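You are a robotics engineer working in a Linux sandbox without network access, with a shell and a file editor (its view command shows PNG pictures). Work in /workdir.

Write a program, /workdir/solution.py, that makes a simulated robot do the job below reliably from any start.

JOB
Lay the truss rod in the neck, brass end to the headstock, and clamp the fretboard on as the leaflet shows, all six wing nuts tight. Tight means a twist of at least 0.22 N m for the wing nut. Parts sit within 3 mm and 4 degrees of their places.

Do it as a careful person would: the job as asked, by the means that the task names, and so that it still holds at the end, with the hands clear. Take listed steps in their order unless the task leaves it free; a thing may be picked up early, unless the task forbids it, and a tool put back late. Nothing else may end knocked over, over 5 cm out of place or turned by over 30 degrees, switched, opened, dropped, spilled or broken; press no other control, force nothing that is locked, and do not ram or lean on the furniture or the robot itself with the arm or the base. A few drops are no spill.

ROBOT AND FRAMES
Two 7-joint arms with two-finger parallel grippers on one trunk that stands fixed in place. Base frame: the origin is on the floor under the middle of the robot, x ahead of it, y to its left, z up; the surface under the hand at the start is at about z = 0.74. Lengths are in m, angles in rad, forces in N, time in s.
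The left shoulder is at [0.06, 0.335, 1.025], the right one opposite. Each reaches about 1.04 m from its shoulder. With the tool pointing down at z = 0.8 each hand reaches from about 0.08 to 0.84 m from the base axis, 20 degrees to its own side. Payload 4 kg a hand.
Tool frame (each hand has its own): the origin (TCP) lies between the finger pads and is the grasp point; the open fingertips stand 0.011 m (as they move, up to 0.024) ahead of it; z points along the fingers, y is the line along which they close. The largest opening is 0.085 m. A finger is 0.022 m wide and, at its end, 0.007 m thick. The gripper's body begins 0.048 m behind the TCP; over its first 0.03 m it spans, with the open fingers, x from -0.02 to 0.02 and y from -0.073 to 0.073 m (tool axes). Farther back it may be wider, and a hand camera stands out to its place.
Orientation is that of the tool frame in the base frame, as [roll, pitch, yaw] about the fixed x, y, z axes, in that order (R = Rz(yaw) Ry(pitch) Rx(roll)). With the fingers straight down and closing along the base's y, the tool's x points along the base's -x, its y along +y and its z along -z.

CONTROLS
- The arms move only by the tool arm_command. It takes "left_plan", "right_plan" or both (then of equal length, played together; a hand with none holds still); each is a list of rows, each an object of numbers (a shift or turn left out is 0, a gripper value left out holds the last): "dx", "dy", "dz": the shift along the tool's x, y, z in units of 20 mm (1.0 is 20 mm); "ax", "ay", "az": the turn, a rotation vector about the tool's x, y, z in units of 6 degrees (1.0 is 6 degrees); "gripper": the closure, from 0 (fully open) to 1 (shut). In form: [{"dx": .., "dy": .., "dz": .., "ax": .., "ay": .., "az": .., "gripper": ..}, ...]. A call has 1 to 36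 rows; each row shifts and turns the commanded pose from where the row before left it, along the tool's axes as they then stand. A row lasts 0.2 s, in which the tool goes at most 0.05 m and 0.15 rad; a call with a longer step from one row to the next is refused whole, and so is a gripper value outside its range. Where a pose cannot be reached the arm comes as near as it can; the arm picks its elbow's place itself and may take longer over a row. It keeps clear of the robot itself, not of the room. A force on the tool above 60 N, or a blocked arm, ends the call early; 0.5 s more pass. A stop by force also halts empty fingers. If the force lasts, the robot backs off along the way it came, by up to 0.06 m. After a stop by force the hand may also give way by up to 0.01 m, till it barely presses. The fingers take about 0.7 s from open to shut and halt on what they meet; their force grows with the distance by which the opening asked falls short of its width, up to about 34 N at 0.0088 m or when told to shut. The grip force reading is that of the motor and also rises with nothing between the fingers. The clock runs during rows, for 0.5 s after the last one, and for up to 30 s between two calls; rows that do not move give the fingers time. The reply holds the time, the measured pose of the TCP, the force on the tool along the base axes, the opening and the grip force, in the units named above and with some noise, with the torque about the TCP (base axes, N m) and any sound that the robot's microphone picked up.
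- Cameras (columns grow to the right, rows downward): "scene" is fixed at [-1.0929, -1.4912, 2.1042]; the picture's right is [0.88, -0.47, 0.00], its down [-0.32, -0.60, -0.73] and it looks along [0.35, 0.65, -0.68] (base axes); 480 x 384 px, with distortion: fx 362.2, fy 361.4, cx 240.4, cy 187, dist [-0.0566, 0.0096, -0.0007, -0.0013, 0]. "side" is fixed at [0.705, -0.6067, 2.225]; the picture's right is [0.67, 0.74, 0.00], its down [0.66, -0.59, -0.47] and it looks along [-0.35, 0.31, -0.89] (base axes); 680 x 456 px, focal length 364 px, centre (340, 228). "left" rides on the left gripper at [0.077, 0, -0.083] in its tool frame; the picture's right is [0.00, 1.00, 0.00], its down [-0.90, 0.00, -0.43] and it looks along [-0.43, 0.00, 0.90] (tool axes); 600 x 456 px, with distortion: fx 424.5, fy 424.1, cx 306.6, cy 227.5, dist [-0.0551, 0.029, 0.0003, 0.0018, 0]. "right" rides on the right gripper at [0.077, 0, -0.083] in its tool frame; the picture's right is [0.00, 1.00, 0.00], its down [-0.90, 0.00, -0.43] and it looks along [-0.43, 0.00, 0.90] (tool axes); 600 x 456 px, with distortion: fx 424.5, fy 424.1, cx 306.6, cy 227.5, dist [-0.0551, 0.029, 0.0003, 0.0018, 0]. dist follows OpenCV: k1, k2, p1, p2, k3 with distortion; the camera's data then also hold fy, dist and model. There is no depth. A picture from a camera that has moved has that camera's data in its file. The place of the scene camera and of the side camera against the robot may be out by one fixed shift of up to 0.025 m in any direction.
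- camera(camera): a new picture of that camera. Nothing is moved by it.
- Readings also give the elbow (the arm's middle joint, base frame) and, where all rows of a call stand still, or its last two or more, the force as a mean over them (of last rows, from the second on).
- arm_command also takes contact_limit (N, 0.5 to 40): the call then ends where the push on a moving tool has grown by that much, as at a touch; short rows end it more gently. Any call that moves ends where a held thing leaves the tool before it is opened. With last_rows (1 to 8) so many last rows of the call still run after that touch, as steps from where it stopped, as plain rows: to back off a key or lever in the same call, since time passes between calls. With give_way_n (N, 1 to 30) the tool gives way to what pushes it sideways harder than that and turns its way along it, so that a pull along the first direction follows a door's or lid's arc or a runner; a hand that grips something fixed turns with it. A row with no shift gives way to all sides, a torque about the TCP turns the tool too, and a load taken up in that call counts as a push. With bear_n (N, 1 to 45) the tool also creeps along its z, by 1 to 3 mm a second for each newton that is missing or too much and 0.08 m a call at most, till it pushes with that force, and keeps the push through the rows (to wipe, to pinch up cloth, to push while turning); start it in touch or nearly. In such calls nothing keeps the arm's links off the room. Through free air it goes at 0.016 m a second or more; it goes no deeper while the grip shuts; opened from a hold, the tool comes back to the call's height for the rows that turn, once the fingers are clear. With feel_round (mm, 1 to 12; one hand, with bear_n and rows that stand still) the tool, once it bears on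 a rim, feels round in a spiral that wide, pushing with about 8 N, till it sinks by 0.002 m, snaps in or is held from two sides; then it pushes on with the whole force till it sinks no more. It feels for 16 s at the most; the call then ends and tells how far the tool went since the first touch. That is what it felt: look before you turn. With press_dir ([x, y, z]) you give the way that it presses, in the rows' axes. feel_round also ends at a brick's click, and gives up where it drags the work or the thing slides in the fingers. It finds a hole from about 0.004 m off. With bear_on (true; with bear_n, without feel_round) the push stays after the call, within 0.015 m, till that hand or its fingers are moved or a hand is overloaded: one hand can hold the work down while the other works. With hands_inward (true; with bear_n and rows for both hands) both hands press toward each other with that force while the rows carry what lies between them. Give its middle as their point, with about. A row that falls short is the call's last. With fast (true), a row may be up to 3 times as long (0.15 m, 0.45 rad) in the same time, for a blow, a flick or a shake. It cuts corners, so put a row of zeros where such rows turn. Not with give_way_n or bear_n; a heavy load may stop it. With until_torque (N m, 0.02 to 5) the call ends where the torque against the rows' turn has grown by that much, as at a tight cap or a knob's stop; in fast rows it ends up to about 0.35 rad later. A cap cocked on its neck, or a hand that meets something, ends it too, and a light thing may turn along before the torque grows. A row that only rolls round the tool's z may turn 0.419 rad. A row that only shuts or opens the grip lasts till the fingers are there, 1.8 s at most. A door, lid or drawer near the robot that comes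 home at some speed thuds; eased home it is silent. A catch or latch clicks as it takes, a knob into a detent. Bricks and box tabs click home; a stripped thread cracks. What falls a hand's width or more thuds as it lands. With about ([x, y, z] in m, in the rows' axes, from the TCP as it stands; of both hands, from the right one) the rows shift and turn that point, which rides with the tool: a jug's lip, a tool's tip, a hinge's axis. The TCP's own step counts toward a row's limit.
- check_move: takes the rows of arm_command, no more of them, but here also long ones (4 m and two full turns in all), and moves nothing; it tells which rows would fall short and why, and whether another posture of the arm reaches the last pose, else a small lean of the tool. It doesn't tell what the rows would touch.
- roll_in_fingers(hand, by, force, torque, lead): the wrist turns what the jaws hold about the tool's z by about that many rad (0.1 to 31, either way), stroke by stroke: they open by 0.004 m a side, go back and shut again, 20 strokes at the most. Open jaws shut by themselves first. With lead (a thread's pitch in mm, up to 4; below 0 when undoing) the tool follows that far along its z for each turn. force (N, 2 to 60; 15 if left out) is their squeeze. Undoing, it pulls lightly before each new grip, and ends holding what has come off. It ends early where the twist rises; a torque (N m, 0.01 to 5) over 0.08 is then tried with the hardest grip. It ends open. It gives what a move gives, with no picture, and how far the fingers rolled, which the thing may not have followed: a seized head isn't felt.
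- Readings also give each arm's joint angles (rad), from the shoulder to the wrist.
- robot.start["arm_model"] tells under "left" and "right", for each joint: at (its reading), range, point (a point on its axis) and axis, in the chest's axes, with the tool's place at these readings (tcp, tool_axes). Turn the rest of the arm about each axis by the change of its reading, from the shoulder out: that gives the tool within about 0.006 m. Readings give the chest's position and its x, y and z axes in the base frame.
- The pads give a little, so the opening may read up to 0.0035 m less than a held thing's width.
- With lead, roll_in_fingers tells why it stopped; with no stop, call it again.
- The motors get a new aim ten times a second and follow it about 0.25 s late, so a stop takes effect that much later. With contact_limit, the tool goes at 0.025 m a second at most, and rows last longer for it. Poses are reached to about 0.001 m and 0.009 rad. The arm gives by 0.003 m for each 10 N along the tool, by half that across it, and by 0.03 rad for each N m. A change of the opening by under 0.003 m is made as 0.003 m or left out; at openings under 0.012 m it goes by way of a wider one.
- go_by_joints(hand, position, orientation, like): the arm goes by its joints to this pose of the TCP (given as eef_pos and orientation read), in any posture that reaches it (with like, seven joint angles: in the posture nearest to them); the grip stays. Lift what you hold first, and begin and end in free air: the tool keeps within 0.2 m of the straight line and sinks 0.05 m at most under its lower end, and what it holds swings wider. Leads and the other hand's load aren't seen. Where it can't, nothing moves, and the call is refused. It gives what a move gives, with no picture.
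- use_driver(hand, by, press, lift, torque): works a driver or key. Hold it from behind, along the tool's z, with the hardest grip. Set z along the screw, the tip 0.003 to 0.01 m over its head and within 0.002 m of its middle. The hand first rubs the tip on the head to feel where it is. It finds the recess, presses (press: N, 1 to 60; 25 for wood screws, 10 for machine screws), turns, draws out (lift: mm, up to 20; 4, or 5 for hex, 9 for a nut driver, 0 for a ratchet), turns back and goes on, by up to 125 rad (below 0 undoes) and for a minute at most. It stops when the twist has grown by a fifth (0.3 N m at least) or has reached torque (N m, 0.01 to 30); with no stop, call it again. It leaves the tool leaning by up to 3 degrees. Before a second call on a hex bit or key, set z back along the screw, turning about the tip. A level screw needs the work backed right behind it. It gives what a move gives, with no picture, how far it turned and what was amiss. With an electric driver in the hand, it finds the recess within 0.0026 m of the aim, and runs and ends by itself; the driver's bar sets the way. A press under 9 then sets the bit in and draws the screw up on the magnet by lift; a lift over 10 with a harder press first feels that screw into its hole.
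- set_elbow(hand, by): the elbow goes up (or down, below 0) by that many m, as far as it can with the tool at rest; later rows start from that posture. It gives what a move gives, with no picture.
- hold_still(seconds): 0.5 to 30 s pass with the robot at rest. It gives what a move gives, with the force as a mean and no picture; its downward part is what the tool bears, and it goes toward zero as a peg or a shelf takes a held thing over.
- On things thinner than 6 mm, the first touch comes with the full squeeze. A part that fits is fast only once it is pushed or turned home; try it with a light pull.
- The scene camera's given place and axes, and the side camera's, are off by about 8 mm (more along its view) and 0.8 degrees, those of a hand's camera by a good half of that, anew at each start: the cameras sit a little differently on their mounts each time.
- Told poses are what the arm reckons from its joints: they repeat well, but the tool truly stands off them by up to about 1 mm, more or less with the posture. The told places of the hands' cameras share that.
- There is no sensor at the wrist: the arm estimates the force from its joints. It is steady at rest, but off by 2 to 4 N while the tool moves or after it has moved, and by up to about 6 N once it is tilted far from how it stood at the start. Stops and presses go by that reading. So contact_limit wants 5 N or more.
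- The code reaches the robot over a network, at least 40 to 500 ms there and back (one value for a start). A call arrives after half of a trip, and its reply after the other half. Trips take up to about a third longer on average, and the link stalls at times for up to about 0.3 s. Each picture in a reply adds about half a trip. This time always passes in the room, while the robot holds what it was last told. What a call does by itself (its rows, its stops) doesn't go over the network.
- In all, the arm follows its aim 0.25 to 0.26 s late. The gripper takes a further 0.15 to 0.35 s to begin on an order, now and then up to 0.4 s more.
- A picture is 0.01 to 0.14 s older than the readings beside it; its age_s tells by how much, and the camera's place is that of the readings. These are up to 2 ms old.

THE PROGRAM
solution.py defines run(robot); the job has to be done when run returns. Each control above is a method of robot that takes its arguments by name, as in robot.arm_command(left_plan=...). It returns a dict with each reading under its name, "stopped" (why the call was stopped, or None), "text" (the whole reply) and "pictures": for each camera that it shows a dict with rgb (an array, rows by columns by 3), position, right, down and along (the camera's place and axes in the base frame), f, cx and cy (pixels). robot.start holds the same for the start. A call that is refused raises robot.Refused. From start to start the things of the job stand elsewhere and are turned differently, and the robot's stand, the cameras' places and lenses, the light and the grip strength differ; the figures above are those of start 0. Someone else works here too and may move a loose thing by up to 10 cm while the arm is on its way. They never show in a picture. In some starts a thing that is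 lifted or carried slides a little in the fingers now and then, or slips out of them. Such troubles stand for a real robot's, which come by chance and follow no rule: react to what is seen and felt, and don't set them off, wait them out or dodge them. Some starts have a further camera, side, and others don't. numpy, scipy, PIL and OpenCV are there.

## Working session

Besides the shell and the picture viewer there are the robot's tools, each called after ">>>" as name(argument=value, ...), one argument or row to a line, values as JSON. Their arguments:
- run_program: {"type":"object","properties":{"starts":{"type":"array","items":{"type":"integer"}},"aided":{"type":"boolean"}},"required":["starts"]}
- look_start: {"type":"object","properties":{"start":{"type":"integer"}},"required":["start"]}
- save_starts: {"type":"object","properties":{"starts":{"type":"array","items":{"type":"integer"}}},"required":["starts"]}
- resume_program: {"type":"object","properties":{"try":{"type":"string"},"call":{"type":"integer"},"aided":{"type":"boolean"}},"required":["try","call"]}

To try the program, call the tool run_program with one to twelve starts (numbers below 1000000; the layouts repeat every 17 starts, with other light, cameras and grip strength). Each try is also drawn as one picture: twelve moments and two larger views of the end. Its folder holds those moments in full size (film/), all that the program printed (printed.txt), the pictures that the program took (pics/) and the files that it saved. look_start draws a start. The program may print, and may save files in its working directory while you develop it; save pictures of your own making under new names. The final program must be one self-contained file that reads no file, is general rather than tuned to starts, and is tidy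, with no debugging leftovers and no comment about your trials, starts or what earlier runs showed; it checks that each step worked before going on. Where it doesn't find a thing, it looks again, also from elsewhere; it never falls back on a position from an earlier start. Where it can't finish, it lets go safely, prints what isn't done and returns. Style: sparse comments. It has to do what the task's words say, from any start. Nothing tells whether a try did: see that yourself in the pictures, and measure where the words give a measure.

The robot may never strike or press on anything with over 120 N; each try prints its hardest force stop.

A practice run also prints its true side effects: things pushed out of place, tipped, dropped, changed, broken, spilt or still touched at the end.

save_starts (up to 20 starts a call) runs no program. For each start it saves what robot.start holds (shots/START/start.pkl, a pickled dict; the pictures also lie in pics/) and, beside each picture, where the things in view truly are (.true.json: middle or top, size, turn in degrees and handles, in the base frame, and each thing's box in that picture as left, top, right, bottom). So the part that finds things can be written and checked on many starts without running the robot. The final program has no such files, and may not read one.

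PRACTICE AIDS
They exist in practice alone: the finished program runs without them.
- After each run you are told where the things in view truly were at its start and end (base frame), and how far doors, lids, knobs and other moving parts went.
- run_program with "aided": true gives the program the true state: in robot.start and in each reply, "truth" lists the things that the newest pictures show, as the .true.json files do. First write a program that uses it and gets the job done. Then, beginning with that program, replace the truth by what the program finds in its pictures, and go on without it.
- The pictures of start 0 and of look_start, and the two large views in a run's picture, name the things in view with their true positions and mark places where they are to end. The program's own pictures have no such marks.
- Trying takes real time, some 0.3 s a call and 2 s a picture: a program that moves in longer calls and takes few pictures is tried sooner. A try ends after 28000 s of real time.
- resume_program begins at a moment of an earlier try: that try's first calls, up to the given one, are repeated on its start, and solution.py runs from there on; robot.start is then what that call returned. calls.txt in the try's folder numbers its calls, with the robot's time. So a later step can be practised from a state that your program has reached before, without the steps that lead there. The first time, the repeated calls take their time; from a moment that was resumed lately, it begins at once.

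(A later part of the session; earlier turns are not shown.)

```bash
cd /workdir && cat src/d_find.py src/e_arm.py
```

```text
# ---------------------------------------------------------------- finding things

class Tints:
    """Colours as logarithms against the bench's."""

    def __init__(self, image):
        r, g, b = np.moveaxis(np.log(image + 0.015), -1, 0)
        self.red, self.yellow, self.light = r - g, g - b, g


class Map(Tints):
    """Views laid flat on a level plane."""

    def __init__(self, views, z, blockers=(), area=None, step=2.0):
        self.step = step
        self.points = np.stack(np.meshgrid(np.arange(200, 1020, step), np.arange(-800, 800, step), z, indexing="ij"), -1)[:, :, 0]
        shape = self.points.shape[:2]
        image, best = np.ones((*shape, 3), np.float32), np.zeros(shape)
        for view in views:
            uv = view.project(self.points.reshape(-1, 3)).reshape(*shape, 2)
            eye = view.camera[:3, 3]
            worth = (sample(view.free_mask(blockers), uv) > 0.99) * (eye[2] - z) / norm(self.points - eye) ** 3
            blur = 0.4 * step * view.focal[0] / (eye[2] - z)
            image[worth > best] = sample(cv2.GaussianBlur(view.image, (0, 0), blur), uv)[worth > best]
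            best = np.maximum(best, worth)
        super().__init__(image)
        self.seen = best > 0
        if area is not None:
            self.seen &= above(area, self.points)

    def match(self, likeness, outline, yaws, count=1, band=8.0):
        """The best places for an outline that is like that inside and unlike it in a band around, with their scores."""
        like = (likeness(self) * self.seen).astype(np.float32)
        half = int((norm(np.array(outline)).max() + band) / self.step) + 2

        def corners(yaw, middle):
            return [np.int32((np.array(outline) @ rot(Z * yaw)[:2, :2].T / self.step + middle)[:, ::-1] * 16)]

        def best_at(yaw):
            inside = cv2.fillPoly(np.zeros((2 * half + 1,) * 2, np.uint8), corners(yaw, half), 1, shift=4)
            around = (cv2.distanceTransform(1 - inside, cv2.DIST_L2, 3) <= band / self.step) - inside
            kernel = np.float32(inside / inside.sum() - 0.5 * around / around.sum())
            score = cv2.filter2D(like, -1, kernel, borderType=cv2.BORDER_CONSTANT)
            return float(score.max()), yaw, np.unravel_index(score.argmax(), score.shape)

        found = []
        for _ in range(count):
            score, yaw, cell = max(map(best_at, yaws))
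            found.append((flat(*self.points[cell], yaw), score))
            cv2.fillPoly(like, corners(yaw, cell), 0, shift=4)
        return found


def above(box, points):
    return box.distance(points * (1, 1, 0) + Z * box.pose[2, 3]) < 0


def bench_colour(views, bench):
    """The commonest colour in front of the robot."""
    points = np.array([(x, y, bench) for x in range(300, 900, 10) for y in range(-400, 400, 10)], float)
    colours = np.log(1.0 + np.concatenate([sample(v.rgb, v.project(points[v.sees(points)])[None])[0] for v in views]))
    spots = np.c_[np.diff(colours) / 0.04, colours[:, 1] / 0.15]
    near = norm(spots[::20, None] - spots) < 1
    return np.exp(colours[near[near.sum(1).argmax()]].mean(0)).astype(np.float32)


def ramp(values, none, full):
    return np.clip((values - none) / (full - none), 0, 1)


def neck_like(m):
    return ramp(m.red, 0.1, 0.18) * ramp(m.red, 0.5, 0.4) * ramp(m.light, -0.85, -0.6) * ramp(m.yellow, -0.02, 0.04)


def bench_like(m):
    return ramp(np.abs(m.red), 0.1, 0.06) * ramp(np.abs(m.yellow), 0.14, 0.08) * ramp(m.light, -0.6, -0.45)


def paper_like(m):
    return ramp(m.yellow, -0.06, -0.14) * ramp(m.light, -0.5, -0.2)


def rod_like(m):
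    return ramp(m.yellow, -0.15, -0.45) * ramp(m.red, -0.05, -0.25)


def fretboard_like(m):
    return ramp(m.light, -0.5, -0.75) * ramp(m.red, 0.05, 0.12) * ramp(m.red, 0.5, 0.4) * ramp(m.yellow, 0.08, 0.02)


def caul_like(m):
    around = cv2.GaussianBlur(np.clip(m.light, -0.3, 0.3), (0, 0), 40 / m.step)
    return bench_like(m) * ramp(m.light - around, -0.1, 0.2)


def board_like(m):
    return ramp(m.red, 0.05, 0.11) * ramp(m.red, 0.3, 0.25) * ramp(m.light, -0.15, -0.3) * ramp(m.yellow, -0.08, -0.03)


def bar_like(m):
    return ramp(m.red, 0.4, 0.6)


def steel_like(m):
    return ramp(m.yellow, -0.07, -0.17) * ramp(m.red, -0.35, -0.25) * ramp(m.red, 0.1, 0.0)


def brass_like(m):
    return ramp(m.yellow, 0.35, 0.55) * ramp(m.red, 0.5, 0.4)


def find_bench(views, z):
    """The bench's top as a box."""
    m = Map(views, z, step=4.0)
    labels, _ = ndimage.label(ndimage.binary_opening((bench_like(m) > 0.5) & m.seen, iterations=2))
    points = m.points[labels == np.bincount(labels.ravel())[1:].argmax() + 1]
    return Box(points.min(0) - Z * 100, points.max(0))


def find_jig(views, z):
    m = Map(views, z + NECK_TOP)
    side = [(-235, 28), (235, 21), (273, 38), (387, 38), (417, 12)]
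    body = side + [(x, -y) for x, y in side[::-1]]
    pose, score = m.match(neck_like, body, np.pi / 2 + np.arange(-12, 12.1, 1.5) * DEG)[0]
    return pose if score > 0.3 else None


def find_leaflet(views, bench):
    """The pose of the leaflet's lower edge."""
    m = Map(views, bench.corners()[-1, 2], area=bench)
    pose, score = m.match(paper_like, rectangle(-210, 210, 10), np.pi / 2 + np.arange(-30, 31) * DEG)[0]
    return pose @ frame((0, 11, 0)) if score > 0.5 else None


def find_patches(views, likeness, z, areas, blockers, bench):
    """Where patches of some colour and of an area in that range lie on the bench, the best seen first."""
    found = []
    for view in views:
        free = view.free_mask(blockers)
        like = likeness(Tints(cv2.GaussianBlur(view.image, (0, 0), 0.8))) * free > 0.5
        _, _, stats, middles = cv2.connectedComponentsWithStats(np.uint8(ndimage.binary_closing(like)))
        for (left, top, wide, high, pixels), uv in zip(stats[1:], middles[1:]):
            point = view.on_level(uv, z)
            way = view.camera[:3, 3] - point
            scale = norm(way) / view.focal[0]
            if areas[0] < pixels * scale ** 2 < areas[1] and max(wide, high) * scale < 75 and above(bench.grown(-6), point):
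                whole = free[max(top - 2, 0):top + high + 2, max(left - 2, 0):left + wide + 2].all()
                found.append((norm(way) / unit(way)[2] ** 2 * (1 if whole else 3), point))
    points = []
    for _, point in sorted(found, key=lambda item: item[0]):
        if all(norm(point - other) > 20 for other in points):
            points.append(point)
    return points


def steel_maps(views, blockers=()):
    """For each view +1 where it shows bare steel, -1 where it does not and 0 where something is in the way."""
    return [(2 * steel_like(Tints(cv2.GaussianBlur(v.image, (0, 0), 0.7))) - 1) * v.free_mask(blockers) for v in views]


def nut_scores(views, maps, places, axes):
    """How well nut poses explain the steel in the pictures. Faces that mirror the bench do not look like steel."""
    scores = 0
    for view, steel in zip(views, maps):
        sight = np.einsum("ni,nij->nj", unit(view.camera[:3, 3] - places), axes)
        facing = sight @ NUT_NORMALS.T
        upward = 2 * facing * (axes[:, 2] @ NUT_NORMALS.T) - (sight * axes[:, 2]).sum(1)[:, None]
        weight = np.maximum(facing, 0) * ramp(upward, -0.25, 0.15)
        middle = places.mean(0)
        slopes = (view.project(middle + np.eye(3)) - view.project(middle - np.eye(3))) / 2
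        uv = view.project(places)[:, None] + NUT_POINTS @ (axes.transpose(0, 2, 1) @ slopes)
        scores += (sample(steel, uv) * weight).sum(1)
    return scores / len(views)


def search_nut(views, point, floor, blockers, chance):
    """Search all poses of a wing nut about a point, the stable ones most closely. Returns the best with its score."""
    maps = steel_maps(views, blockers)
    stable = np.array([(0, 0), (0, 90), (-20, 90), (20, 90), (0, 120)])[chance.integers(5, size=2000)]
    angles = np.r_[np.c_[stable, chance.uniform(0, 360, 2000)], chance.uniform(0, 360, (1000, 3))]
    turns = Rotation.from_euler("zxz", angles, degrees=True)
    middles = point + chance.normal(size=(3000, 3)) * (2, 2, 4)
    for generation in range(14):
        width = 0.75 ** generation
        axes = turns.as_matrix()
        places = middles - 10 * axes[:, :, 2]
        blurred = [cv2.GaussianBlur(steel, (0, 0), 0.5 + 3 * width) for steel in maps]
        sunk = np.maximum(floor - 0.5 - places[:, 2] - (axes[:, 2] @ NUT_POINTS.T).min(1), 0)
        scores = nut_scores(views, blurred, places, axes) - 2 * sunk
        order = np.argsort(-scores)
        best = frame(places[order[0]], axes[order[0]]), scores[order[0]]
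        parents = np.repeat(order[:max(10, int(150 * width))], 10 if generation < 5 else 20)
        steps = chance.normal(size=(len(parents), 6)) * width * (np.diff(parents, prepend=-1) == 0)[:, None]
        turns, middles = Rotation.from_rotvec(0.25 * steps[:, 3:]) * turns[parents], middles[parents] + 2.5 * steps[:, :3]
    return best


def rested(pose, floor, within):
    """A nut's pose with the errors taken out that it can't have if it stands or lies on the bench or the board."""
    axes, axis = pose[:3, :3], pose[:3, 2]
    for target in (Z, axis * (1, 1, 0)):
        if angle_between(axis, target) < within:
            axes = swing(axis, target) @ axes
    pose = frame(carry(pose, Z * 12) - 12 * axes[:, 2], axes)
    drop = min(floor + np.array([0.2, 9.2]) - carry(pose, NUT_POINTS)[:, 2].min(), key=abs)
    return shifted(pose, Z * 0.7 * drop) if abs(drop) < 3 else pose


def fit_nut(views, point, floor, blockers=()):
    """The pose of a wing nut near a point, and the agreement of its edges."""
    fits, chance = [(frame(point), 0.0)], np.random.default_rng(0)
    for _ in range(3):
        pose, score = search_nut(views, point, floor, blockers, chance)
        for start in (pose, rested(pose, floor, 25 * DEG)) if score > 15 else ():
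            fits.append(refine(views, NUT_EDGES, start, (1, 1, 1, 0.1, 0.1, 0.1), reaches=(4, 3, 2)))
        pose, share = max(fits, key=lambda fit: fit[1])
        if share > 0.72:
            break
    return rested(pose, floor, 8 * DEG), share


def fit_lying_pin(views, point, floor, blockers):
    fits = []
    for z, yaw in itertools.product((2.5, 11.5), range(0, 180, 20)):
        middle = flat(*point[:2], floor + z, yaw * DEG)
        start = search(views, PIN.edges, middle @ frame(X * 15, rot(Y * np.pi / 2)), (8, 8, 0, 0, 0, 0.2), blockers, middle)
        middle[:3, 3] = carry(start, -Z * 15)
        fits.append(refine(views, PIN.edges, start, (1, 1, 0.3, 0, 0.01, 0.1), blockers, about=middle))
    return max(fits, key=lambda fit: fit[1])


# For each flat part: how many there are, its colour, its outline, and the heights at which its top may lie.
LOOKS = [(BOARD, 1, board_like, rectangle(-85, 85, 70), (9,)),
         (ROD, 1, rod_like, rectangle(-196, 196, 3.5), (9, 30, 52)),
         (FRETBOARD, 1, fretboard_like, TAPER, (23, 6, 40, 60)),
         (CAUL, 1, caul_like, rectangle(-220, 220, 25), (24, 50, 82)),
         (BAR, 3, bar_like, rectangle(-62, 62, 12.5), (12, 36, 60, 95))]


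def fit_flat(views, part, pose, along, across, turn, blockers=()):
    pose = search(views, part.edges, pose, (along, across, 0, 0, 0, turn), blockers)
    return refine(views, part.edges, pose, (3, 3, 0.7, 0.002, 0.0007, 0.03), blockers)


def fit_askew(views, part, pose, blockers=()):
    """Fit a part that may have come to lie on something else."""
    fits, lever = [fit_flat(views, part, pose, 8, 8, 2 * DEG, blockers)], norm(part.cloud).max()
    for rise, tip in itertools.product((-10, 0, 10), (-12, 0, 12)):
        start = search(views, part.edges, pose @ frame(Z * rise, rot(Y * tip / lever)), (8, 8, 0, 0, 0, 6 / lever), blockers)
        found, share = refine(views, part.edges, start, (3, 3, 5, 0.03, 6 / lever, 3 / lever), blockers, (8, 5, 3, 2))
        fits.append((found, share - 0.08))
    return max(fits, key=lambda fit: fit[1])


def find_flat(views, maps, part, likeness, outline, yaw, count):
    """Poses of flat parts. They mostly lie along the jig, and level at the first map's height."""
    found, span = [], (10, 6, (1.5 if part.long else 4) * DEG)
    sweeps = ([np.arange(-10, 11)] if part.long else []) + [np.arange(-90, 90, 1.5 if part.long else 4)]
    for (rank, level), turns in ((item, turns) for item in enumerate(maps) for turns in sweeps):
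        for start, score in level.match(likeness, outline, yaw + turns * DEG, count + 1):
            if score < 0.25 or any(norm(start[:2, 3] - other[:2, 3]) < 18 for other in found):
                continue
            pose, share = max((fit_flat(views, part, start @ flat(0, 0, 0, turn), *span) for turn in (0, np.pi)), key=lambda fit: fit[1])
            if share < 0.5 and rank:
                pose, share = max((fit_askew(views, part, start @ flat(0, 0, 0, turn)) for turn in (0, np.pi)), key=lambda fit: fit[1])
            if share > 0.5 and all(norm(pose[:2, 3] - other[:2, 3]) > 15 for other in found):
                found.append(pose)
            if len(found) == count:
                return found
    return found


# ---------------------------------------------------------------- the arms

UPPER_ARM, FOREARM, WRIST = 420.8, 314.3, 309.5
OPEN = 85.0
PLAIN_POSTURE = [0, 0.15, 0, 1.9, 0, 0.25, 0]


def hand_axes(camera_side, lean=0.0, toward=None):
    """Fingers down with the camera on the side of that heading, then leaning toward a heading (the same if left out)."""
    toward = camera_side if toward is None else toward
    return rot(np.array([np.sin(toward), -np.cos(toward), 0]) * lean) @ rot(Z * (camera_side + np.pi)) @ DOWN


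def lean_of(pose):
    return angle_between(pose[:3, 2], -Z)


def straightened(pose):
    return frame(pose[:3, 3], swing(pose[:3, 2], -Z) @ pose[:3, :3])


class Arm:
    def __init__(self, cell, name):
        self.cell, self.name = cell, name
        self.side = 1 if name == "left" else -1
        self.shoulder = np.array([60.0, 335 * self.side, 1025])
        self.base, self.mount = np.eye(4), MOUNT
        self.bench_colour = np.float32([165, 146, 117])
        self.offset = np.array(cell.readings["pictures"][name]["position"]) * 1000 - (self.told @ MOUNT)[:3, 3]
        self.told_aim, self.moves = self.told, 0
        self.load, self.in_hand, self.origin = None, None, None
        self.asked = None

    def reading(self, what):
        return np.array(self.cell.readings[f"{self.name}_{what}"], float)

    @property
    def told(self):
        return frame(self.reading("eef_pos") * 1000, Rotation.from_euler("xyz", self.reading("orientation")).as_matrix())

    @property
    def tool(self):
        return self.base @ self.told

    @property
    def aim(self):
        return self.base @ self.told_aim

    @property
    def opening(self):
        return float(self.reading("width")) * 1000

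    @property
    def torque(self):
        return self.reading("ft_torque")[2]

    @property
    def boxes(self):
        return [box.placed(self.tool) for box in HAND_BODY + finger_boxes(self.opening)]

    @property
    def contorted(self):
        """Whether shoulder or wrist has swung round into a posture in which it soon meets its stop."""
        joints = self.reading("joint angles")
        return np.abs(joints[0:5:2]).max() > 2 or joints[5] < -0.6

    def clouds(self, opening):
        """Points on the hand and on what it holds."""
        return hand_clouds(round(opening)) + ([carry(self.in_hand, self.load.part.cloud)] if self.load else [])

    def bearing(self, point):
        return np.arctan2(*(point - self.shoulder)[1::-1])

    def level_heading(self, pose):
        return heading(straightened(pose))

    def twist(self, pose):
        """About where the last joint stands in this pose."""
        return wrap(-self.side * (self.level_heading(pose) - self.bearing(pose[:3, 3] - WRIST * pose[:3, 2])))

    def stretch(self, pose):
        return norm(pose[:3, 3] - WRIST * pose[:3, 2] - self.shoulder)

    def reaches(self, pose, slack=0.0):
        """With a slack of 1 right up to the joints' ends."""
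        wrist = pose[:3, 3] - WRIST * pose[:3, 2]
        span = norm(wrist - self.shoulder)
        if not 290 - 30 * slack < span < 724 + 9 * slack or wrist[0] < 190 - 50 * slack or wrist[2] < 850 - 20 * slack:
            return False
        if abs(self.twist(pose)) > 2.75 + 0.4 * slack:
            return False
        along = unit(wrist - self.shoulder)
        part = (UPPER_ARM ** 2 - FOREARM ** 2 + span ** 2) / (2 * span)
        elbow = self.shoulder + along * part + unit(Z - along * along[2]) * np.sqrt(max(UPPER_ARM ** 2 - part ** 2, 0))
        # Where the upper arm stands upright, the shoulder may swing round.
        forward = (elbow - self.shoulder) @ unit(along * (1, 1, 0))
        return forward > 70 - 50 * slack and angle_between(wrist - elbow, pose[:3, 2]) < 1.9 + 0.12 * slack

    def raised(self, pose, z):
        """The pose at that height or above, drawn in or out as far as the arm's reach demands."""
        pose = shifted(pose, Z * max(0, z - pose[2, 3]))
        inward = unit((self.shoulder - pose[:3, 3] + WRIST * pose[:3, 2]) * (1, 1, 0))
        options = [shifted(pose, inward * far) for far in sorted(range(-100, 200, 10), key=abs)]
        return next((option for option in options if self.reaches(option, 0.6)), pose)

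    def strain(self, pose):
        stretch = self.stretch(pose)
        return 0.06 * self.twist(pose) ** 2 + max(stretch - 680, 0) / 100 + max(400 - stretch, 0) / 200 + stretch / 2000

    def rows(self, poses):
        steps = [inv(before) @ pose for before, pose in zip([self.aim, *poses], poses)]
        return [dict(zip(("dx", "dy", "dz", "ax", "ay", "az"), np.r_[step[:3, 3] / 20, rotvec(step) / (6 * DEG)].tolist()))
                for step in steps]

    def can_follow(self, poses):
        some = poses[::-int(np.ceil(len(poses) / 36))][::-1]
        self.cell.call("check_move", **{f"{self.name}_plan": self.rows(some)})
        return "short" not in self.cell.readings["text"]

    def play(self, poses, opening=None, **options):
        """Send poses as rows. Returns why the motion ended early, or None."""
        for first in range(0, len(poses), 36):
            some = poses[first:first + 36]
            rows = self.rows(some)
            for row, asked in zip(rows, np.broadcast_to(opening, len(poses))[first:]):
                if asked is not None and asked != self.asked:
                    self.asked, row["gripper"] = asked, float(1 - asked / OPEN)
            stopped = self.cell.call("arm_command", **{f"{self.name}_plan": rows}, **options)
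            self.told_aim = inv(self.base) @ some[-1]
            if self.load:
                self.load.pose = self.tool @ self.in_hand
            lag = difference(self.told, self.told_aim)
            if not stopped and "bear_n" not in options and (norm(lag[:3]) > 8 or norm(lag[3:]) > 4 * DEG):
                stopped = "the arm fell short"
            if stopped or "bear_n" in options:
                self.told_aim, self.moves, self.asked = self.told, 0, None
            if stopped and self.load and "left the tool" in stopped:
                name, self.load = self.load.part.name, None
                raise Trouble(f"the {name} slipped out of the fingers")
            if stopped:
                return stopped
        return None

    def line(self, start, goal, step=40.0, turn=0.13):
        """Poses along a straight, eased way. The hand turns the way round that its last joint allows."""
        twist = self.twist(start)
        if np.array_equal(start, self.aim):
            joint = self.reading("joint angles")[6]
            twist = joint + wrap(twist - joint) if abs(twist) > 2.4 else twist
        bearings = [self.bearing(pose[:3, 3] - WRIST * pose[:3, 2]) for pose in (start, goal)]
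        first = self.level_heading(start)
        spin = wrap(bearings[1] - bearings[0]) - self.side * (self.twist(goal) - twist)
        leans = [rotvec(swing(-Z, pose[:3, 2])) for pose in (start, goal)]
        rows = max(norm(goal[:3, 3] - start[:3, 3]) / step, (abs(spin) + norm(leans[1] - leans[0])) / turn)
        pace = np.ones(max(int(np.ceil(rows)), 1))
        pace = np.r_[0.5, pace, 0.5] if rows > 1.5 else pace
        return [frame(start[:3, 3] + (goal[:3, 3] - start[:3, 3]) * s,
                      rot(leans[0] + (leans[1] - leans[0]) * s) @ hand_axes(first + spin * s))
                for s in np.cumsum(pace) / pace.sum()]

    def route(self, goals, **pace):
        poses = [self.aim]
        for goal in goals:
            poses += self.line(poses[-1], goal, **pace)
        return poses[1:]

    def move(self, *goals, opening=None, **pace):
        """Through free air."""
        stopped = self.play(self.route(goals, **pace), opening)
        if stopped:
            raise Trouble(f"the {self.name} hand was stopped on its way: {stopped}")
        self.moves += 1
        self.told_aim = nudged(self.told_aim, difference(self.told, self.told_aim) / min(self.moves + 1, 7))

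    def take_posture(self, pose, joints):
        told = inv(self.base) @ pose
        self.cell.call("go_by_joints", hand=self.name, position=(told[:3, 3] / 1000).tolist(),
                       orientation=Rotation.from_matrix(told[:3, :3]).as_euler("xyz").tolist(), like=joints)
        self.told_aim, self.moves = self.told, 0

    def square_up(self, goal):
        """The motors turn the hand in steps: try aims near the goal till one leaves it true about the vertical."""
        for k in range(8):
            if abs(difference(self.tool, goal)[5]) < 0.1 * DEG:
                break
            self.play([nudged(goal, np.r_[0, 0, 0, np.cos(2.4 * k), np.sin(2.4 * k), 0.5 * np.cos(1.5 * k)] * 0.35 * DEG)] * 2)

    def slide(self, shifts, **options):
        """Through these shifts from where the tool is aimed."""
        return self.play([shifted(self.aim, shift) for shift in shifts], **options)

    def turning(self, angle, pace=0.39, centre=None):
        """Poses that turn the hand clockwise, as seen from above, about its own z or a parallel line through centre."""
        count, pivot = int(np.ceil(abs(angle) / pace)), frame(self.aim[:3, 3] if centre is None else centre, self.aim[:3, :3])
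        return [pivot @ flat(0, 0, 0, angle * (k + 1) / count) @ inv(pivot) @ self.aim for k in range(count)]

    def jaws(self, opening):
        self.play([self.aim] * 2, opening)

    def feel(self, way, limit=6.0, step=1.0):
        """Go that way until something is touched. Returns how far the tool went."""
        start, count = self.tool[:3, 3], int(np.ceil(norm(way) / step))
        self.slide([way * (k + 1) / count for k in range(count)], contact_limit=limit)
        return (self.tool[:3, 3] - start) @ unit(way)

    def feel_round(self, width, force=8.0):
        """Bear down and feel for a hole. Returns how far the tool sank."""
        start = self.tool[2, 3]
        self.play([self.aim] * 2, bear_n=force, feel_round=width, press_dir=(-self.aim[2, :3]).tolist())
        return start - self.tool[2, 3]

    def look(self):
        return View(self, self.cell.picture(self.name))

    def view_poses(self, target, distance, twists, slants):
        """Poses in reach from which the camera looks at target; a slant of 0 is straight down."""
        target = np.asarray(target, float)
        for slant, twist in itertools.product(slants, twists):
            axes = hand_axes(self.bearing(target) - self.side * twist, 25.5 * DEG - slant)
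            pose = frame(target - axes @ (MOUNT[:3, 3] + MOUNT[:3, 2] * distance), axes)
            if self.reaches(pose):
                yield pose
```

```bash
cd /workdir && cat src/b_views.py; cat dev/t36.py dev/off.py dev/rec.py dev/go.py dev/build.py
```

```text
# ---------------------------------------------------------------- pictures and edge fitting

MOUNT = frame((77, 0, -83), Rotation.from_euler("zy", (90, -25.5), degrees=True).as_matrix())

# Colour changes across an edge, in a picture that is balanced so that the bench is (1, 1, 1).
DARKER = np.array([-1, -1, -1]) / 3
LESS_RED = np.array([-1.0, 1, 0])
LESS_BLUE = np.array([1.0, 0, -1])
LESS_YELLOW = np.array([0, -1.0, 1])
ANY = np.zeros(3)


class View:
    """A hand camera's picture. Its place follows the arm's calibration."""

    def __init__(self, arm, picture):
        self.arm, self.opening, self.rgb = arm, arm.opening, picture["rgb"]
        axes = np.array([picture["right"], picture["down"], picture["along"]], float).T
        self.told = frame(np.array(picture["position"]) * 1000 - arm.offset, rot(rotvec(axes))) @ inv(MOUNT)
        self.focal = np.array([picture["f"], picture.get("fy", picture["f"])])
        self.centre = np.array([picture["cx"], picture["cy"]])
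        self.lens = np.array(picture.get("dist", np.zeros(5)), float)
        self.size = np.array(self.rgb.shape[1::-1])

    @property
    def tool(self):
        return self.arm.base @ self.told

    @property
    def camera(self):
        return self.tool @ self.arm.mount

    def image(self):
        """The picture against the bench's colour. A clipped channel is taken to be as bright as the next one."""
        image = self.rgb.astype(np.float32) / self.arm.bench_colour
        for k in (1, 0):
            clipped = (self.rgb[..., k] >= 250) & (self.rgb[..., 2] < 245)
            image[clipped, k] = image[clipped, k:k + 2].max(1)
        return image

    def pixels(self, local):
        k1, k2, p1, p2, k3 = self.lens
        x, y = np.clip(local[..., :2] / np.maximum(local[..., 2:], 1), -2, 2).T
        r2 = x * x + y * y
        gain = 1 + r2 * (k1 + r2 * (k2 + r2 * k3))
        bent = np.array([x * gain + 2 * p1 * x * y + p2 * (r2 + 2 * x * x),
                         y * gain + 2 * p2 * x * y + p1 * (r2 + 2 * y * y)]).T
        return bent * self.focal + self.centre

    def project(self, points):
        return self.pixels(carry(inv(self.camera), points))

    def on_level(self, uv, z):
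        """Where the ray through a pixel meets a level plane."""
        ray = np.r_[(uv - self.centre) / self.focal, 1]
        for _ in range(4):
            ray[:2] += (uv - self.pixels(ray * 100)) / self.focal
        ray = self.camera[:3, :3] @ ray
        return self.camera[:3, 3] + ray * (z - self.camera[2, 3]) / ray[2]

    def sees(self, points, blockers=(), border=4, fingers=True):
        uv = self.project(points)
        free = ((uv > border) & (uv < self.size - 1 - border)).all(-1)
        if fingers:
            blockers = [*blockers, *(box.placed(self.tool) for box in finger_boxes(self.opening))]
        for box in blockers:
            free[free] = ~box.hides(self.camera[:3, 3], points[free], 1.2)
        return free

    def free_mask(self, blockers=()):
        """1 where the picture shows something other than the blockers and the hand's own fingers."""
        mask = np.zeros(self.rgb.shape[:2], np.float32)
        mask[2:-2, 2:-2] = 1
        for box in [*blockers, *(box.placed(self.tool) for box in finger_boxes(self.opening))]:
            local = carry(inv(self.camera), box.grown(2).surface(max(box.half) / 2))
            if (local[:, 2] > 15).any():
                cv2.fillConvexPoly(mask, cv2.convexHull(np.int32(self.pixels(local[local[:, 2] > 15]))), 0)
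        return mask


def sample(image, uv):
    uv = uv.astype(np.float32)
    return cv2.remap(image, uv[..., 0], uv[..., 1], cv2.INTER_LINEAR, borderMode=cv2.BORDER_REPLICATE)


# Points on edges: the face's normal, the normal of the face beyond the edge, the colour change
# from the one to the other, and whether the edge counts only where it is an outline.
Edges = namedtuple("Edges", "point along face beyond colour outline")


def edges_at(points, along, face, beyond, colour, outline):
    columns = [np.broadcast_to(np.asarray(c, float), points.shape) for c in (along, face, beyond, colour)]
    return Edges(points, *columns, np.full(len(points), outline))


def line(a, b, face, beyond, colour, step=6.0, outline=False):
    a, b = np.array(a, float), np.array(b, float)
    count = max(2, int(norm(b - a) / step))
    points = a + (b - a) * ((np.arange(count) + 0.5) / count)[:, None]
    return edges_at(points, unit(b - a), face, beyond, colour, outline)


def ring(centre, radius, colour, hole=False, count=16, face=Z, outline=False):
    angles = np.arange(count) * 2 * np.pi / count
    out = np.c_[np.cos(angles), np.sin(angles), 0 * angles]
    return edges_at(np.add(centre, out * radius), np.cross(Z, out), face, -out if hole else out, colour, outline)


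def polygon(corners, z, colour, step=6.0, face=Z, outline=False):
    """The rim of a level face whose corners run anticlockwise."""
    ends = [np.array([x, y, z], float) for x, y in corners]
    return join(*(line(a + unit(b - a) * 2, b - unit(b - a) * 2, face, unit(np.cross(b - a, Z)), colour, step, outline)
                  for a, b in zip(ends, ends[1:] + ends[:1])))


def rectangle(x0, x1, half):
    return [(x0, -half), (x1, -half), (x1, half), (x0, half)]


def flanks(eye, foot, length, radius, colour, step=2.0):
    """The two outlines of an upright cylinder as seen from eye."""
    way = (eye - foot) * (1, 1, 0)
    cosine = min(radius / max(norm(way), 1e-6), 0.99)
    outs = [unit(way) * cosine + s * np.cross(Z, unit(way)) * np.sqrt(1 - cosine ** 2) for s in (-1, 1)]
    return join(*(line(foot + out * radius, foot + out * radius + Z * length, unit(way), out, colour, step)
                  for out in outs))


def join(*parts):
    return Edges(*(np.concatenate(column) for column in zip(*parts)))


def pick(edges, keep):
    return Edges(*(column[keep] for column in edges))


class Trace:
    """How strongly a picture shows a shape's edges near where a pose puts them. Without a pose the shape is the hand's."""

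    def __init__(self, view, shape, pose, reach, blockers=()):
        self.view = view
        placed = view.tool if pose is None else pose
        eye = carry(inv(placed), view.camera[:3, 3])
        edges = shape(eye) if callable(shape) else shape
        sight = unit(eye - edges.point)
        front, behind = (sight * edges.face).sum(1), (sight * edges.beyond).sum(1)
        keep = np.where(edges.outline, front * behind < 0, front > 0.1)
        keep &= view.sees(carry(placed, edges.point), blockers, fingers=pose is not None)
        edges, front, behind = pick(edges, keep), front[keep], behind[keep]
        self.edges, self.points = edges, edges.point
        if not len(self.points):
            return
        self.uv = view.project(carry(placed, edges.point))
        along = unit(view.project(carry(placed, edges.point + edges.along * 0.1)) - self.uv)
        outward = np.where((front > 0)[:, None], edges.beyond, edges.face)
        out = view.project(carry(placed, edges.point + outward * 0.1)) - self.uv
        self.across = along[:, ::-1] * (1, -1)
        self.across *= np.sign((self.across * out).sum(1))[:, None]
        self.offsets = np.arange(-2 * int(reach + 3), 2 * int(reach + 3) + 1) / 2
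        image = view.image
        spots = self.uv[:, None] + self.across[:, None] * self.offsets[:, None]
        profile = sum(sample(image, spots + along[:, None] * k) for k in (-1, 0, 1)) / 3
        slope = 2 * ndimage.gaussian_filter1d(profile, 1.6, axis=1, order=1)
        signed = (slope * edges.colour[:, None]).sum(2)
        strength = np.where(edges.colour.any(1)[:, None], signed, norm(slope) / 1.7)
        self.strength = np.maximum(strength, 0)
        self.level = ndimage.gaussian_filter1d(profile.mean(2), 4, axis=1) + 0.25
        self.settle(reach)

    def settle(self, reach):
        """Take the clearest edge near each point."""
        s = self.strength
        peak = np.zeros(s.shape, bool)
        peak[:, 2:-2] = (s[:, 2:-2] >= s[:, 1:-3]) & (s[:, 2:-2] > s[:, 3:-1])
        worth = s * peak * np.exp(-0.7 * (self.offsets / reach) ** 2) * (np.abs(self.offsets) <= reach)
        rows, best = np.arange(len(s)), np.clip(worth.argmax(1), 1, s.shape[1] - 2)
        a, b, c = s[rows, best - 1], s[rows, best], s[rows, best + 1]
        self.found = self.offsets[best] + np.clip(0.25 * (c - a) / np.maximum(2 * b - a - c, 1e-9), -0.25, 0.25)
        self.weight = np.clip((b / self.level[rows, best] - 0.008) / 0.03, 0, 1) * (worth.max(1) > 0)

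    def travel(self, pose):
        """How far across their edges the points move in the picture if the shape has this pose."""
        uv = self.view.project(carry(self.view.tool if pose is None else pose, self.points))
        return ((uv - self.uv) * self.across).sum(1)

    def misses(self, pose):
        return self.travel(pose) - self.found

    def agreement(self, pose, within=1.2):
        return (np.abs(self.misses(pose)) < within) * np.minimum(2 * self.weight, 1)


def traces(views, shape, pose, reach, blockers=()):
    made = (Trace(view, shape, pose, reach, blockers) for view in views)
    return [trace for trace in made if len(trace.points)]


def solve(misses, weights, spread, scale, start=None, rounds=4):
    """Robust least squares for parameters that are expected within spread of zero."""
    spread = np.asarray(spread, float)
    x = np.zeros(len(spread)) if start is None else start / np.maximum(spread, 1e-12)
    for _ in range(rounds):
        r = misses(x * spread)
        slopes = np.array([(misses((x + 1e-3 * e) * spread) - r) / 1e-3 if s else 0 * r
                           for e, s in zip(np.eye(len(x)), spread)]).T
        step = np.zeros(len(x))
        for _ in range(4):
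            w = 0.5 * weights / (1 + ((r + slopes @ step) / scale) ** 2)
            step = np.linalg.solve(slopes.T @ (w[:, None] * slopes) + np.eye(len(x)), -slopes.T @ (w * r) - x)
        x += step
    return x * spread


def moved(pose, change, about):
    """The pose shifted along and turned round the axes of about."""
    return about @ frame(change[:3], rot(change[3:])) @ inv(about) @ pose


def search(views, shape, pose, span, blockers=(), about=None):
    """The best pose on a grid of shifts and turns; span gives their extent along and round the axes of about."""
    about = pose if about is None else about
    found = traces(views, shape, pose, 4, blockers)
    if not found:
        return pose
    pixel = min(norm(view.camera[:3, 3] - pose[:3, 3]) for view in views) / views[0].focal[0]
    points = carry(inv(about) @ pose, np.concatenate([trace.points for trace in found]))
    levers = np.r_[1, 1, 1, [norm(np.cross(axis, points)).max() + 1 for axis in (X, Y, Z)]]
    moves, extent = np.diag(1 / levers)[np.nonzero(span)], (span * levers)[np.nonzero(span)]
    step = max(1.5 * pixel, extent.max() / 10)
    grid = np.array(list(itertools.product(*(np.arange(-(e // step), e // step + 1) * step for e in extent))))
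    score = np.zeros(len(grid))
    for trace in traces(views, shape, pose, min(norm(extent) / pixel + 2, 70), blockers):
        slopes = np.array([trace.travel(moved(pose, move, about)) for move in moves])
        seen = np.minimum(trace.strength / trace.level / 0.06, 1)
        seen = ndimage.gaussian_filter1d(ndimage.maximum_filter1d(seen, 1 + 2 * int(step / pixel), axis=1), 1.5, axis=1)
        index = np.clip(np.round(2 * (grid @ slopes - trace.offsets[0])), 0, seen.shape[1] - 1).astype(int)
        score += seen[np.arange(len(seen)), index].sum(1)
    return moved(pose, grid[np.argmax(score * (1 - 0.02 * norm(grid) / extent.max()))] @ moves, about)


def refine(views, shape, pose, spread, blockers=(), reaches=(5, 3, 2), about=None):
    """Fit a pose to the edges; spread is along and round the axes of about. Returns it with the edges' agreement."""
    about = pose if about is None else about
    change, found = np.zeros(6), []
    for reach in reaches:
        found = traces(views, shape, moved(pose, change, about), reach, blockers)
        if not found:
            return pose, 0.0
        change = solve(lambda c: np.concatenate([t.misses(moved(pose, c, about)) for t in found]),
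                       np.concatenate([t.weight for t in found]), spread, reach / 4, change, 2)
    pose = moved(pose, change, about)
    return pose, agreement(found, pose)


def agreement(found, pose):
    """The share of the edges in view that agree, of those that run along the part or of the others if that is less."""
    agree = np.concatenate([t.agreement(pose) for t in found])
    along = np.concatenate([np.abs(t.edges.along[:, 0]) > 0.8 for t in found])
    return min(agree.sum() / max(len(agree), 20), *((agree[kind].sum() + 2) / (kind.sum() + 2) for kind in (along, ~along)))
from kin import *
from collections import Counter
import os
def state(run,call):
    run=glob.glob('runs/'+run+'*')[0]
    cks=[f for f in sorted(glob.glob(run+'/ck_*.pkl')) if pickle.load(open(f,'rb'))['calls']<=call]
    c=kin(cks[-1]); fs=[f for f in sorted(glob.glob(run+'/v*.pkl')) if int(f[-8:-4])<=call]
    vs=[load(f,c)[1][0] for f in fs[-2:]]; d=pickle.load(open(fs[-1],'rb'))
    P={p.name:p for p in sol.__dict__.values() if isinstance(p,Part)}
    c.things=[]
    for n,p,f in d['things']:
        t=Thing(P[n],p,n=='wing nut' and not f and np.allclose(p[:3,:3],np.eye(3))); t.fitted=f; c.things.append(t)
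    return c,vs
def names(c,thing):
    n=['bench']+['leaflet']*len(c.leaflet)+['jig']*10+['rest']*3
    for t in c.things:
        if t is not thing: n+=[t.part.name.split()[-1]]*len(t.boxes)
    return n+['self']*len(thing.boxes)
def why(c,thing,goals):
    others=c.boxes([thing]); around,with_it=Obstacles(others),Obstacles(others+thing.boxes); R=Counter(); N=names(c,thing)
    for g in grips(thing,thing.part.pinches):
        for arm in c.arms:
            w='%.0f '%g.pinch.width
            if not arm.reaches(g.pose): R[w+'reach']+=1; continue
            wide,shut=hand_clouds(round(g.opening)),hand_clouds(round(g.pinch.width))
            if around.gap(shut,g.pose,1)<.9 or with_it.gap(wide,g.pose,1)<.9:
                k={N[i]+str(j) for i,b in enumerate(others+thing.boxes) for j in range(len(wide)) if min(Obstacles([b]).gap(wide[j:j+1],g.pose,1),Obstacles([b]).gap(shut[j:j+1],g.pose,1) if i<len(others) else 1)<.9}
                R[w+'hit '+','.join(sorted(k))]+=1; continue
            ways=[w for w in (-g.pose[:3,2]*HOVER,Z*HOVER) if arm.reaches(shifted(g.pose,w),.6)]
            if not ways: R[w+'hover reach']+=1; continue
            if not [w for w in ways if all(with_it.gap(wide,shifted(g.pose,w*k/8),2)>min(.9*k,1.9) for k in range(1,9))]: R[w+'way hit']+=1; continue
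            R[w+'ok']+=1
    return dict(R.most_common(10))
def nut_at(c,vs,xy):
    t=min(c.loose(NUT),key=lambda t:norm(t.middle[:2]-xy)); t.pose,sh=fit_nut(vs,t.middle,c.level,c.leaflet); t.vague=False
    return t,sh
if __name__=='__main__':
  ims=[]
  for run,call,xy in (('042_start18',1113,(921,-142)),('042_start20',1094,(825,-185)),('042_start20',1070,(517,-390)),('042_start25',987,(807,-65)),('042_start26',955,(572,-482)),('042_start26',919,(488,-369)),('042_start28',998,(885,-150)),('042_start18',401,(754,-60))):
    c,vs=state(run,call); t,sh=nut_at(c,vs,xy)
    print(run,t.middle.round(),'share %.2f yaw %.0f tilt %.0f roll %.0f'%(sh,heading(t.pose)/DEG,tilt_of(t.pose)/DEG,np.arcsin(t.pose[2,0])/DEG),'leaflet',c.leaflet[0].corners()[:,0].min().round(),why(c,t,None))
    ims.append(draw(vs[0],[(NUT_EDGES,t.pose)],1.5,(t.middle,120)))
  sheet(ims,'a.png',4)
import sys,pickle,glob,json,time; sys.path.insert(0,'/workdir/dev')
from sol import *
import sol
np.set_printoptions(precision=2,suppress=True,linewidth=200)
class FakeRobot:
    def __init__(s): s.start=pickle.load(open('/workdir/shots/0/start.pkl','rb'))
def load(f,c=None):
    d=pickle.load(open(f,'rb'))
    if c is None:
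        c=Cell(FakeRobot())
        for n,a in d['arms'].items(): getattr(c,n).__dict__.update(a)
    vs=[]
    for v in d['views']:
        w=View.__new__(View); w.__dict__.update(v); w.rgb=cv2.imdecode(v['png'],1); w.arm=getattr(c,v['arm']); vs.append(w)
    return c,vs,d
def draw(view,items,scale=1,crop=None):
    """items: (shape,pose[,colour])"""
    im=cv2.resize(view.rgb[...,::-1].copy(),None,fx=scale,fy=scale,interpolation=cv2.INTER_CUBIC)
    for it in items:
        for t in traces([view],it[0],it[1],2):
            for uv,a in zip(t.uv,t.agreement(it[1])):
                p=(uv+.5)*scale-.5
                cv2.circle(im,(int(p[0]*16),int(p[1]*16)),12,(0,255,0) if a>.5 else (255,0,255),-1,cv2.LINE_AA,4)
    if crop is not None:
        p,h=crop; u,v=np.int32(view.project(np.array([p]))[0]*scale); h=int(h*scale)
        im=cv2.copyMakeBorder(im,h,h,h,h,0); u=int(np.clip(u,0,600*scale)); v=int(np.clip(v,0,456*scale)); im=im[v:v+2*h,u:u+2*h]
    return im
def sheet(ims,out,cols):
    h=max(i.shape[0] for i in ims); w=max(i.shape[1] for i in ims)
    M=np.zeros(((len(ims)+cols-1)//cols*h,min(cols,len(ims))*w,3),np.uint8)
    for k,i in enumerate(ims):
        r,c=divmod(k,cols); M[r*h:r*h+i.shape[0],c*w:c*w+i.shape[1]]=i
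    cv2.imwrite('/workdir/view/'+out,M)
def groups(views,shape,pose,key,reach=4):
    G={}
    for t in traces(views,shape,pose,reach):
        m=t.misses(pose); P=carry(pose,t.points); 
        e=t.edges; out=np.where((((t.view.camera[:3,3]-P)@pose[:3,:3]*e.face).sum(1)>0)[:,None],e.beyond,e.face)
        g=((t.view.project(carry(pose,t.points+out*.1))-t.uv)*t.across).sum(1)*10
        for k in range(len(m)):
            if t.weight[k]>.5 and g[k]>.5*424/norm(P[k]-t.view.camera[:3,3]): G.setdefault(key(pick(e,k)),[]).append(-m[k]/g[k])
    return {k:(round(float(np.median(v)),2),len(v)) for k,v in sorted(G.items(),key=str) if len(v)>2}
def ortho(view,pose,x0,x1,y0,y1,s,grid=10):
    xs,ys=np.meshgrid(np.arange(x0,x1,1/s),np.arange(y1,y0,-1/s)); P=carry(pose,np.c_[xs.ravel(),ys.ravel(),0*xs.ravel()])
    uv=view.project(P).reshape(*xs.shape,2).astype(np.float32)
    im=cv2.remap(view.rgb,uv[...,0],uv[...,1],cv2.INTER_CUBIC)[...,::-1].copy()
    for x in range(-(-x0//grid)*grid,x1,grid):
        for y in range(-(-y0//grid)*grid,y1,grid): cv2.circle(im,(int((x-x0)*s),int((y1-y)*s)),2 if x==0 or y==0 else 1,(0,0,255),-1)
    return im
import pickle,base64,time as _time
np.set_printoptions(precision=2,suppress=True,linewidth=200)
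import builtins as _b
say=_b.print
def print(*a,**k):
    with open('log.txt','a') as f: _b.print(*a,file=f)
    if str(a[0]).startswith(('Setback','STOPPED','END','>')): say(*[str(x)[:110] for x in a],'[%d]'%CALLS[0])
def dump(name,views,**kw):
    pickle.dump(dict(views=[dict({k:x for k,x in v.__dict__.items() if k not in('arm','rgb')},png=cv2.imencode('.png',v.rgb)[1],arm=v.arm.name) for v in views],
      arms={v.arm.name:dict(base=v.arm.base,mount=v.arm.mount,bench_colour=v.arm.bench_colour) for v in views},**kw),open(name+'.pkl','wb'))
CHECK_COUNTS=1; CALLS=[0]; CELL=[None]; PICS=[]
_call,_look,_init=Cell.call,Arm.look,Cell.__init__
def _count(self,control,**a):
    CALLS[0]+=1; r=_call(self,control,**a)
    if r and not (('until_torque' in a or a.get('contact_limit',99)<10) and ('as much as was asked' in str(r) or 'amount asked' in str(r))): print('   [%d] stopped: %s'%(CALLS[0],str(r)[:130]))
    text=self.readings['text']
    if control=='check_move':
        CALLS[0]+=CHECK_COUNTS-1
        if 'short' in text: print('   [%d] vetoed: %s'%(CALLS[0],text[:5]+text[text.find('('):][:100]))
    elif 'sound' in text or 'thud' in text or 'crack' in text: print('>  SOUND',[l[:100] for l in text.split('\n') if 'sound' in l or 'thud' in l or 'crack' in l])
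    return r
def _seen(self):
    CALLS[0]+=1; v=_look(self); v.call=CALLS[0]
    dump('v%04d'%CALLS[0],[v],jig=self.cell.jig,things=[(t.part.name,t.pose,t.fitted) for t in self.cell.things],loads={a.name:(a.load.part.name,a.in_hand,a.tool,a.opening) for a in self.cell.arms if a.load})
    return v
Cell.call,Arm.look=_count,_seen
PARTS={p.name:p for p in globals().values() if isinstance(p,Part)} if False else None
def _parts(): return {p.name:p for p in list(globals().values()) if isinstance(p,Part)}
def _enc(x):
    if isinstance(x,Box): return ('#box',x.half,x.pose)
    if isinstance(x,Thing): return ('#thing',dict(x.__dict__,part=x.part.name))
    if isinstance(x,list): return [_enc(y) for y in x]
    return x
def _dec(x):
    if isinstance(x,list): return [_dec(y) for y in x]
    if isinstance(x,tuple) and len(x) and isinstance(x[0],str):
        if x[0]=='#box': return Box(-x[1],x[1],x[2])
        if x[0]=='#thing':
            t=Thing(_parts()[x[1]['part']],None); t.__dict__.update(dict(x[1],part=t.part)); return t
    return x
def checkpoint(c,name):
    c.call('hold_still',seconds=0.5)
    d=dict(cell={k:_enc(v) for k,v in c.__dict__.items() if k not in('robot','readings','left','right','arms','report','surveys','offered','tried')},calls=CALLS[0],
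      arms={a.name:dict({k:v for k,v in a.__dict__.items() if k not in('cell','load')},load=c.things.index(a.load) if a.load else None) for a in c.arms})
    pickle.dump(d,open('ck_%s.pkl'%name,'wb'))
def restore(cls,robot):
    d=pickle.loads(base64.b64decode(STATE)); c=cls.__new__(cls); c.robot=robot; c.readings=dict(robot.start); c.report=''
    c.__dict__.update({k:_dec(v) for k,v in d['cell'].items()}); CALLS[0]=d['calls']
    for n,a in d['arms'].items():
        arm=Arm.__new__(Arm); arm.moves=3; arm.asked=None; arm.__dict__.update(a); arm.cell=c; arm.load=None if a['load'] is None else c.things[a['load']]; setattr(c,n,arm)
    c.tried=[]; c.offered=None; c.surveys=itertools.cycle(SURVEYS[::-1])
    c.arms=(c.left,c.right); return c
def truth(c,word):
    return [(np.round(np.array(t['centre'])*1000).tolist(),t['yaw'],t['tilt'],t['foot_top_z']) for t in c.readings.get('truth',[]) if word in t['name']]
def desc(p): return '%s yaw %.1f tilt %.1f'%(p[:3,3],heading(p)/DEG,tilt_of(p)/DEG)
_take=Handler.take
def _take2(self,thing,plan):
    g=plan.grip; tg=plan.goal@inv(g.in_hand)
    print('  [%d] take %s %s %s: width %.0f open %.0f lean %.0f twist %.1f stretch %.0f cost %.1f -> goal lean %.0f twist %.1f'%(CALLS[0],thing.part.name,desc(thing.pose),plan.arm.name,g.pinch.width,g.opening,lean_of(g.pose)/DEG,plan.arm.twist(g.pose),plan.arm.stretch(g.pose),plan.cost,lean_of(tg)/DEG,plan.arm.twist(tg)),flush=True)
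    _take(self,thing,plan); print('     got width %.1f'%plan.arm.opening)
Handler.take=_take2
Arm.force=property(lambda s:s.reading('ft_force'))
VERBOSE=globals().get('VERBOSE',0)
_play=Arm.play
def _play2(self,poses,opening=None,**o):
    r=_play(self,poses,opening,**o)
    if r=='the arm fell short' or VERBOSE>0:
        print('   [%d] %s rows %d %s -> %s lean %.0f miss %s joints %s F %s'%(CALLS[0],self.name,len(poses),o,self.tool[:3,3],lean_of(self.tool)/DEG,difference(self.tool,poses[-1])*[1,1,1,57,57,57],self.reading('joint angles'),self.force))
    return r
Arm.play=_play2
_attempt=Job.attempt
def _attempt2(self,step,*a,**k):
    name=getattr(step,'func',step).__name__; self.step_no=getattr(self,'step_no',-1)
    if name not in('tighten','run_down','set_up') or self.step_no==20: checkpoint(self,'%02d'%self.step_no)
    print('## step',self.step_no,name,'call',CALLS[0],'t=%.0f'%self.readings['t'],flush=True)
    def step2():
        try: step()
        except ValueError:
            import traceback; print(traceback.format_exc()); raise
    r=_attempt(self,step2,*a,**k); self.step_no+=1; return r
Job.attempt=_attempt2
def wrap_method(cls,name,after,before=lambda *a,**k:None):
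    f=getattr(cls,name)
    @functools.wraps(f)
    def g(self,*a,**k):
        b=before(self,*a,**k); r=f(self,*a,**k); after(self,b,r,*a,**k); return r
    setattr(cls,name,g)
LASTFIT=[None]
def _keep(name):
    f=globals()[name]
    def g(*a,**k):
        LASTFIT[0]=f(*a,**k); return LASTFIT[0]
    globals()[name]=g
for _n in('refine','fit_nut','fit_askew','fit_lying_pin'): _keep(_n)
_D=[1,1,1,57,57,57]
wrap_method(Arm,'feel_round',lambda s,b,r,*a,**k:print('   [%d] felt round: moved %s'%(CALLS[0],s.tool[:3,3]-b)),lambda s,*a,**k:s.tool[:3,3])
wrap_method(Cell,'unwind',lambda s,b,r,arm:print('   [%d] unwound %s %s -> %s at %s'%(CALLS[0],arm.name,b,arm.reading('joint angles'),arm.tool[:3,3].round())),lambda s,arm:arm.reading('joint angles'))
wrap_method(Cell,'take_stock',lambda s,b,r,v:print('   [%d] stock'%CALLS[0],' '.join('%s(%.0f,%.0f,%.0f)'%(t.part.name.split()[-1][:4],*t.middle) for t in s.things if not t.fitted)))
wrap_method(Handler,'locate',lambda s,b,r,t:(not r or LASTFIT[0][1]<.7 or norm(t.middle-b)>8) and print('   [%d] locate %s %s share %.2f at %s moved %.1f'%(CALLS[0],t.part.name,r,LASTFIT[0][1],t.middle.round(),norm(t.middle-b))),lambda s,t:t.middle)
wrap_method(Handler,'fit_load',lambda s,b,r,arm,v:print('   [%d] in hand, %d views: share %.2f slid %.1f %s'%(CALLS[0],len(v),r[1],arm.load.part.apart(r[0],arm.load.pose),(difference(inv(arm.tool)@r[0],arm.in_hand)*_D).round(1))))
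wrap_method(Handler,'lower',lambda s,b,r,arm,goal,e:print('   [%d] lowered %s: off %s F %s'%(CALLS[0],r,(arm.load.pose-goal)[:3,3].round(1),arm.force)))
wrap_method(Job,'seated',lambda s,b,r,t,goal,sl:print('   [%d] seated %s %s share %.2f off %.1f %s'%(CALLS[0],t.part.name,r,LASTFIT[0][1],t.part.apart(LASTFIT[0][0],goal),(difference(LASTFIT[0][0],goal)*_D).round(1))))
wrap_method(Job,'stroke',lambda s,b,r,nut,pace:(r or pace<.3) and print('   [%d] stroke: tight %s turned %.2f T %.2f opening %.1f height %.1f'%(CALLS[0],r,(b-nut.pose[2,3])/PITCH*6.28,s.nearest(nut.middle).reading('ft_torque')[2],s.nearest(nut.middle).opening,nut.pose[2,3]-s.jig[2,3]-BAR_TOP)),lambda s,nut,pace:nut.pose[2,3])
LAST=globals().get('LAST',99)
def run(robot):
    import traceback
    try:
        job=restore(Job,robot) if STATE else Job(robot)
        steps=list(job.steps())[getattr(job,'step_no',-1)+1:LAST+1]
        while steps and job.attempt(steps[0][1]): steps.pop(0)
        job.withdraw()
        print('END t=%.0f calls %d'%(job.readings['t'],CALLS[0]), 'NOT DONE %d'%len(steps) if steps else 'done')
    except Exception as e:
        print(traceback.format_exc()); print('STOPPED crash',repr(e))
import glob,sys,base64,pickle
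s=''.join(open(f).read() for f in sorted(glob.glob('/workdir/src/*.py')))
open('/workdir/dev/sol.py','w').write(s)
if len(sys.argv)>1:
    if sys.argv[1]!='final':
        s+='\n\nSTATE=None\n'
        for a in sys.argv[1:]:
            if a.endswith('.pkl'):
                b=open(a,'rb').read(); s+='STATE=%r\n'%base64.b64encode(b); print('resume at call',pickle.loads(b)['calls'])
            elif '=' in a: s+=a+'\n'
            else: s+=open('/workdir/dev/'+a).read()
    open('/workdir/solution.py','w').write(s)
```

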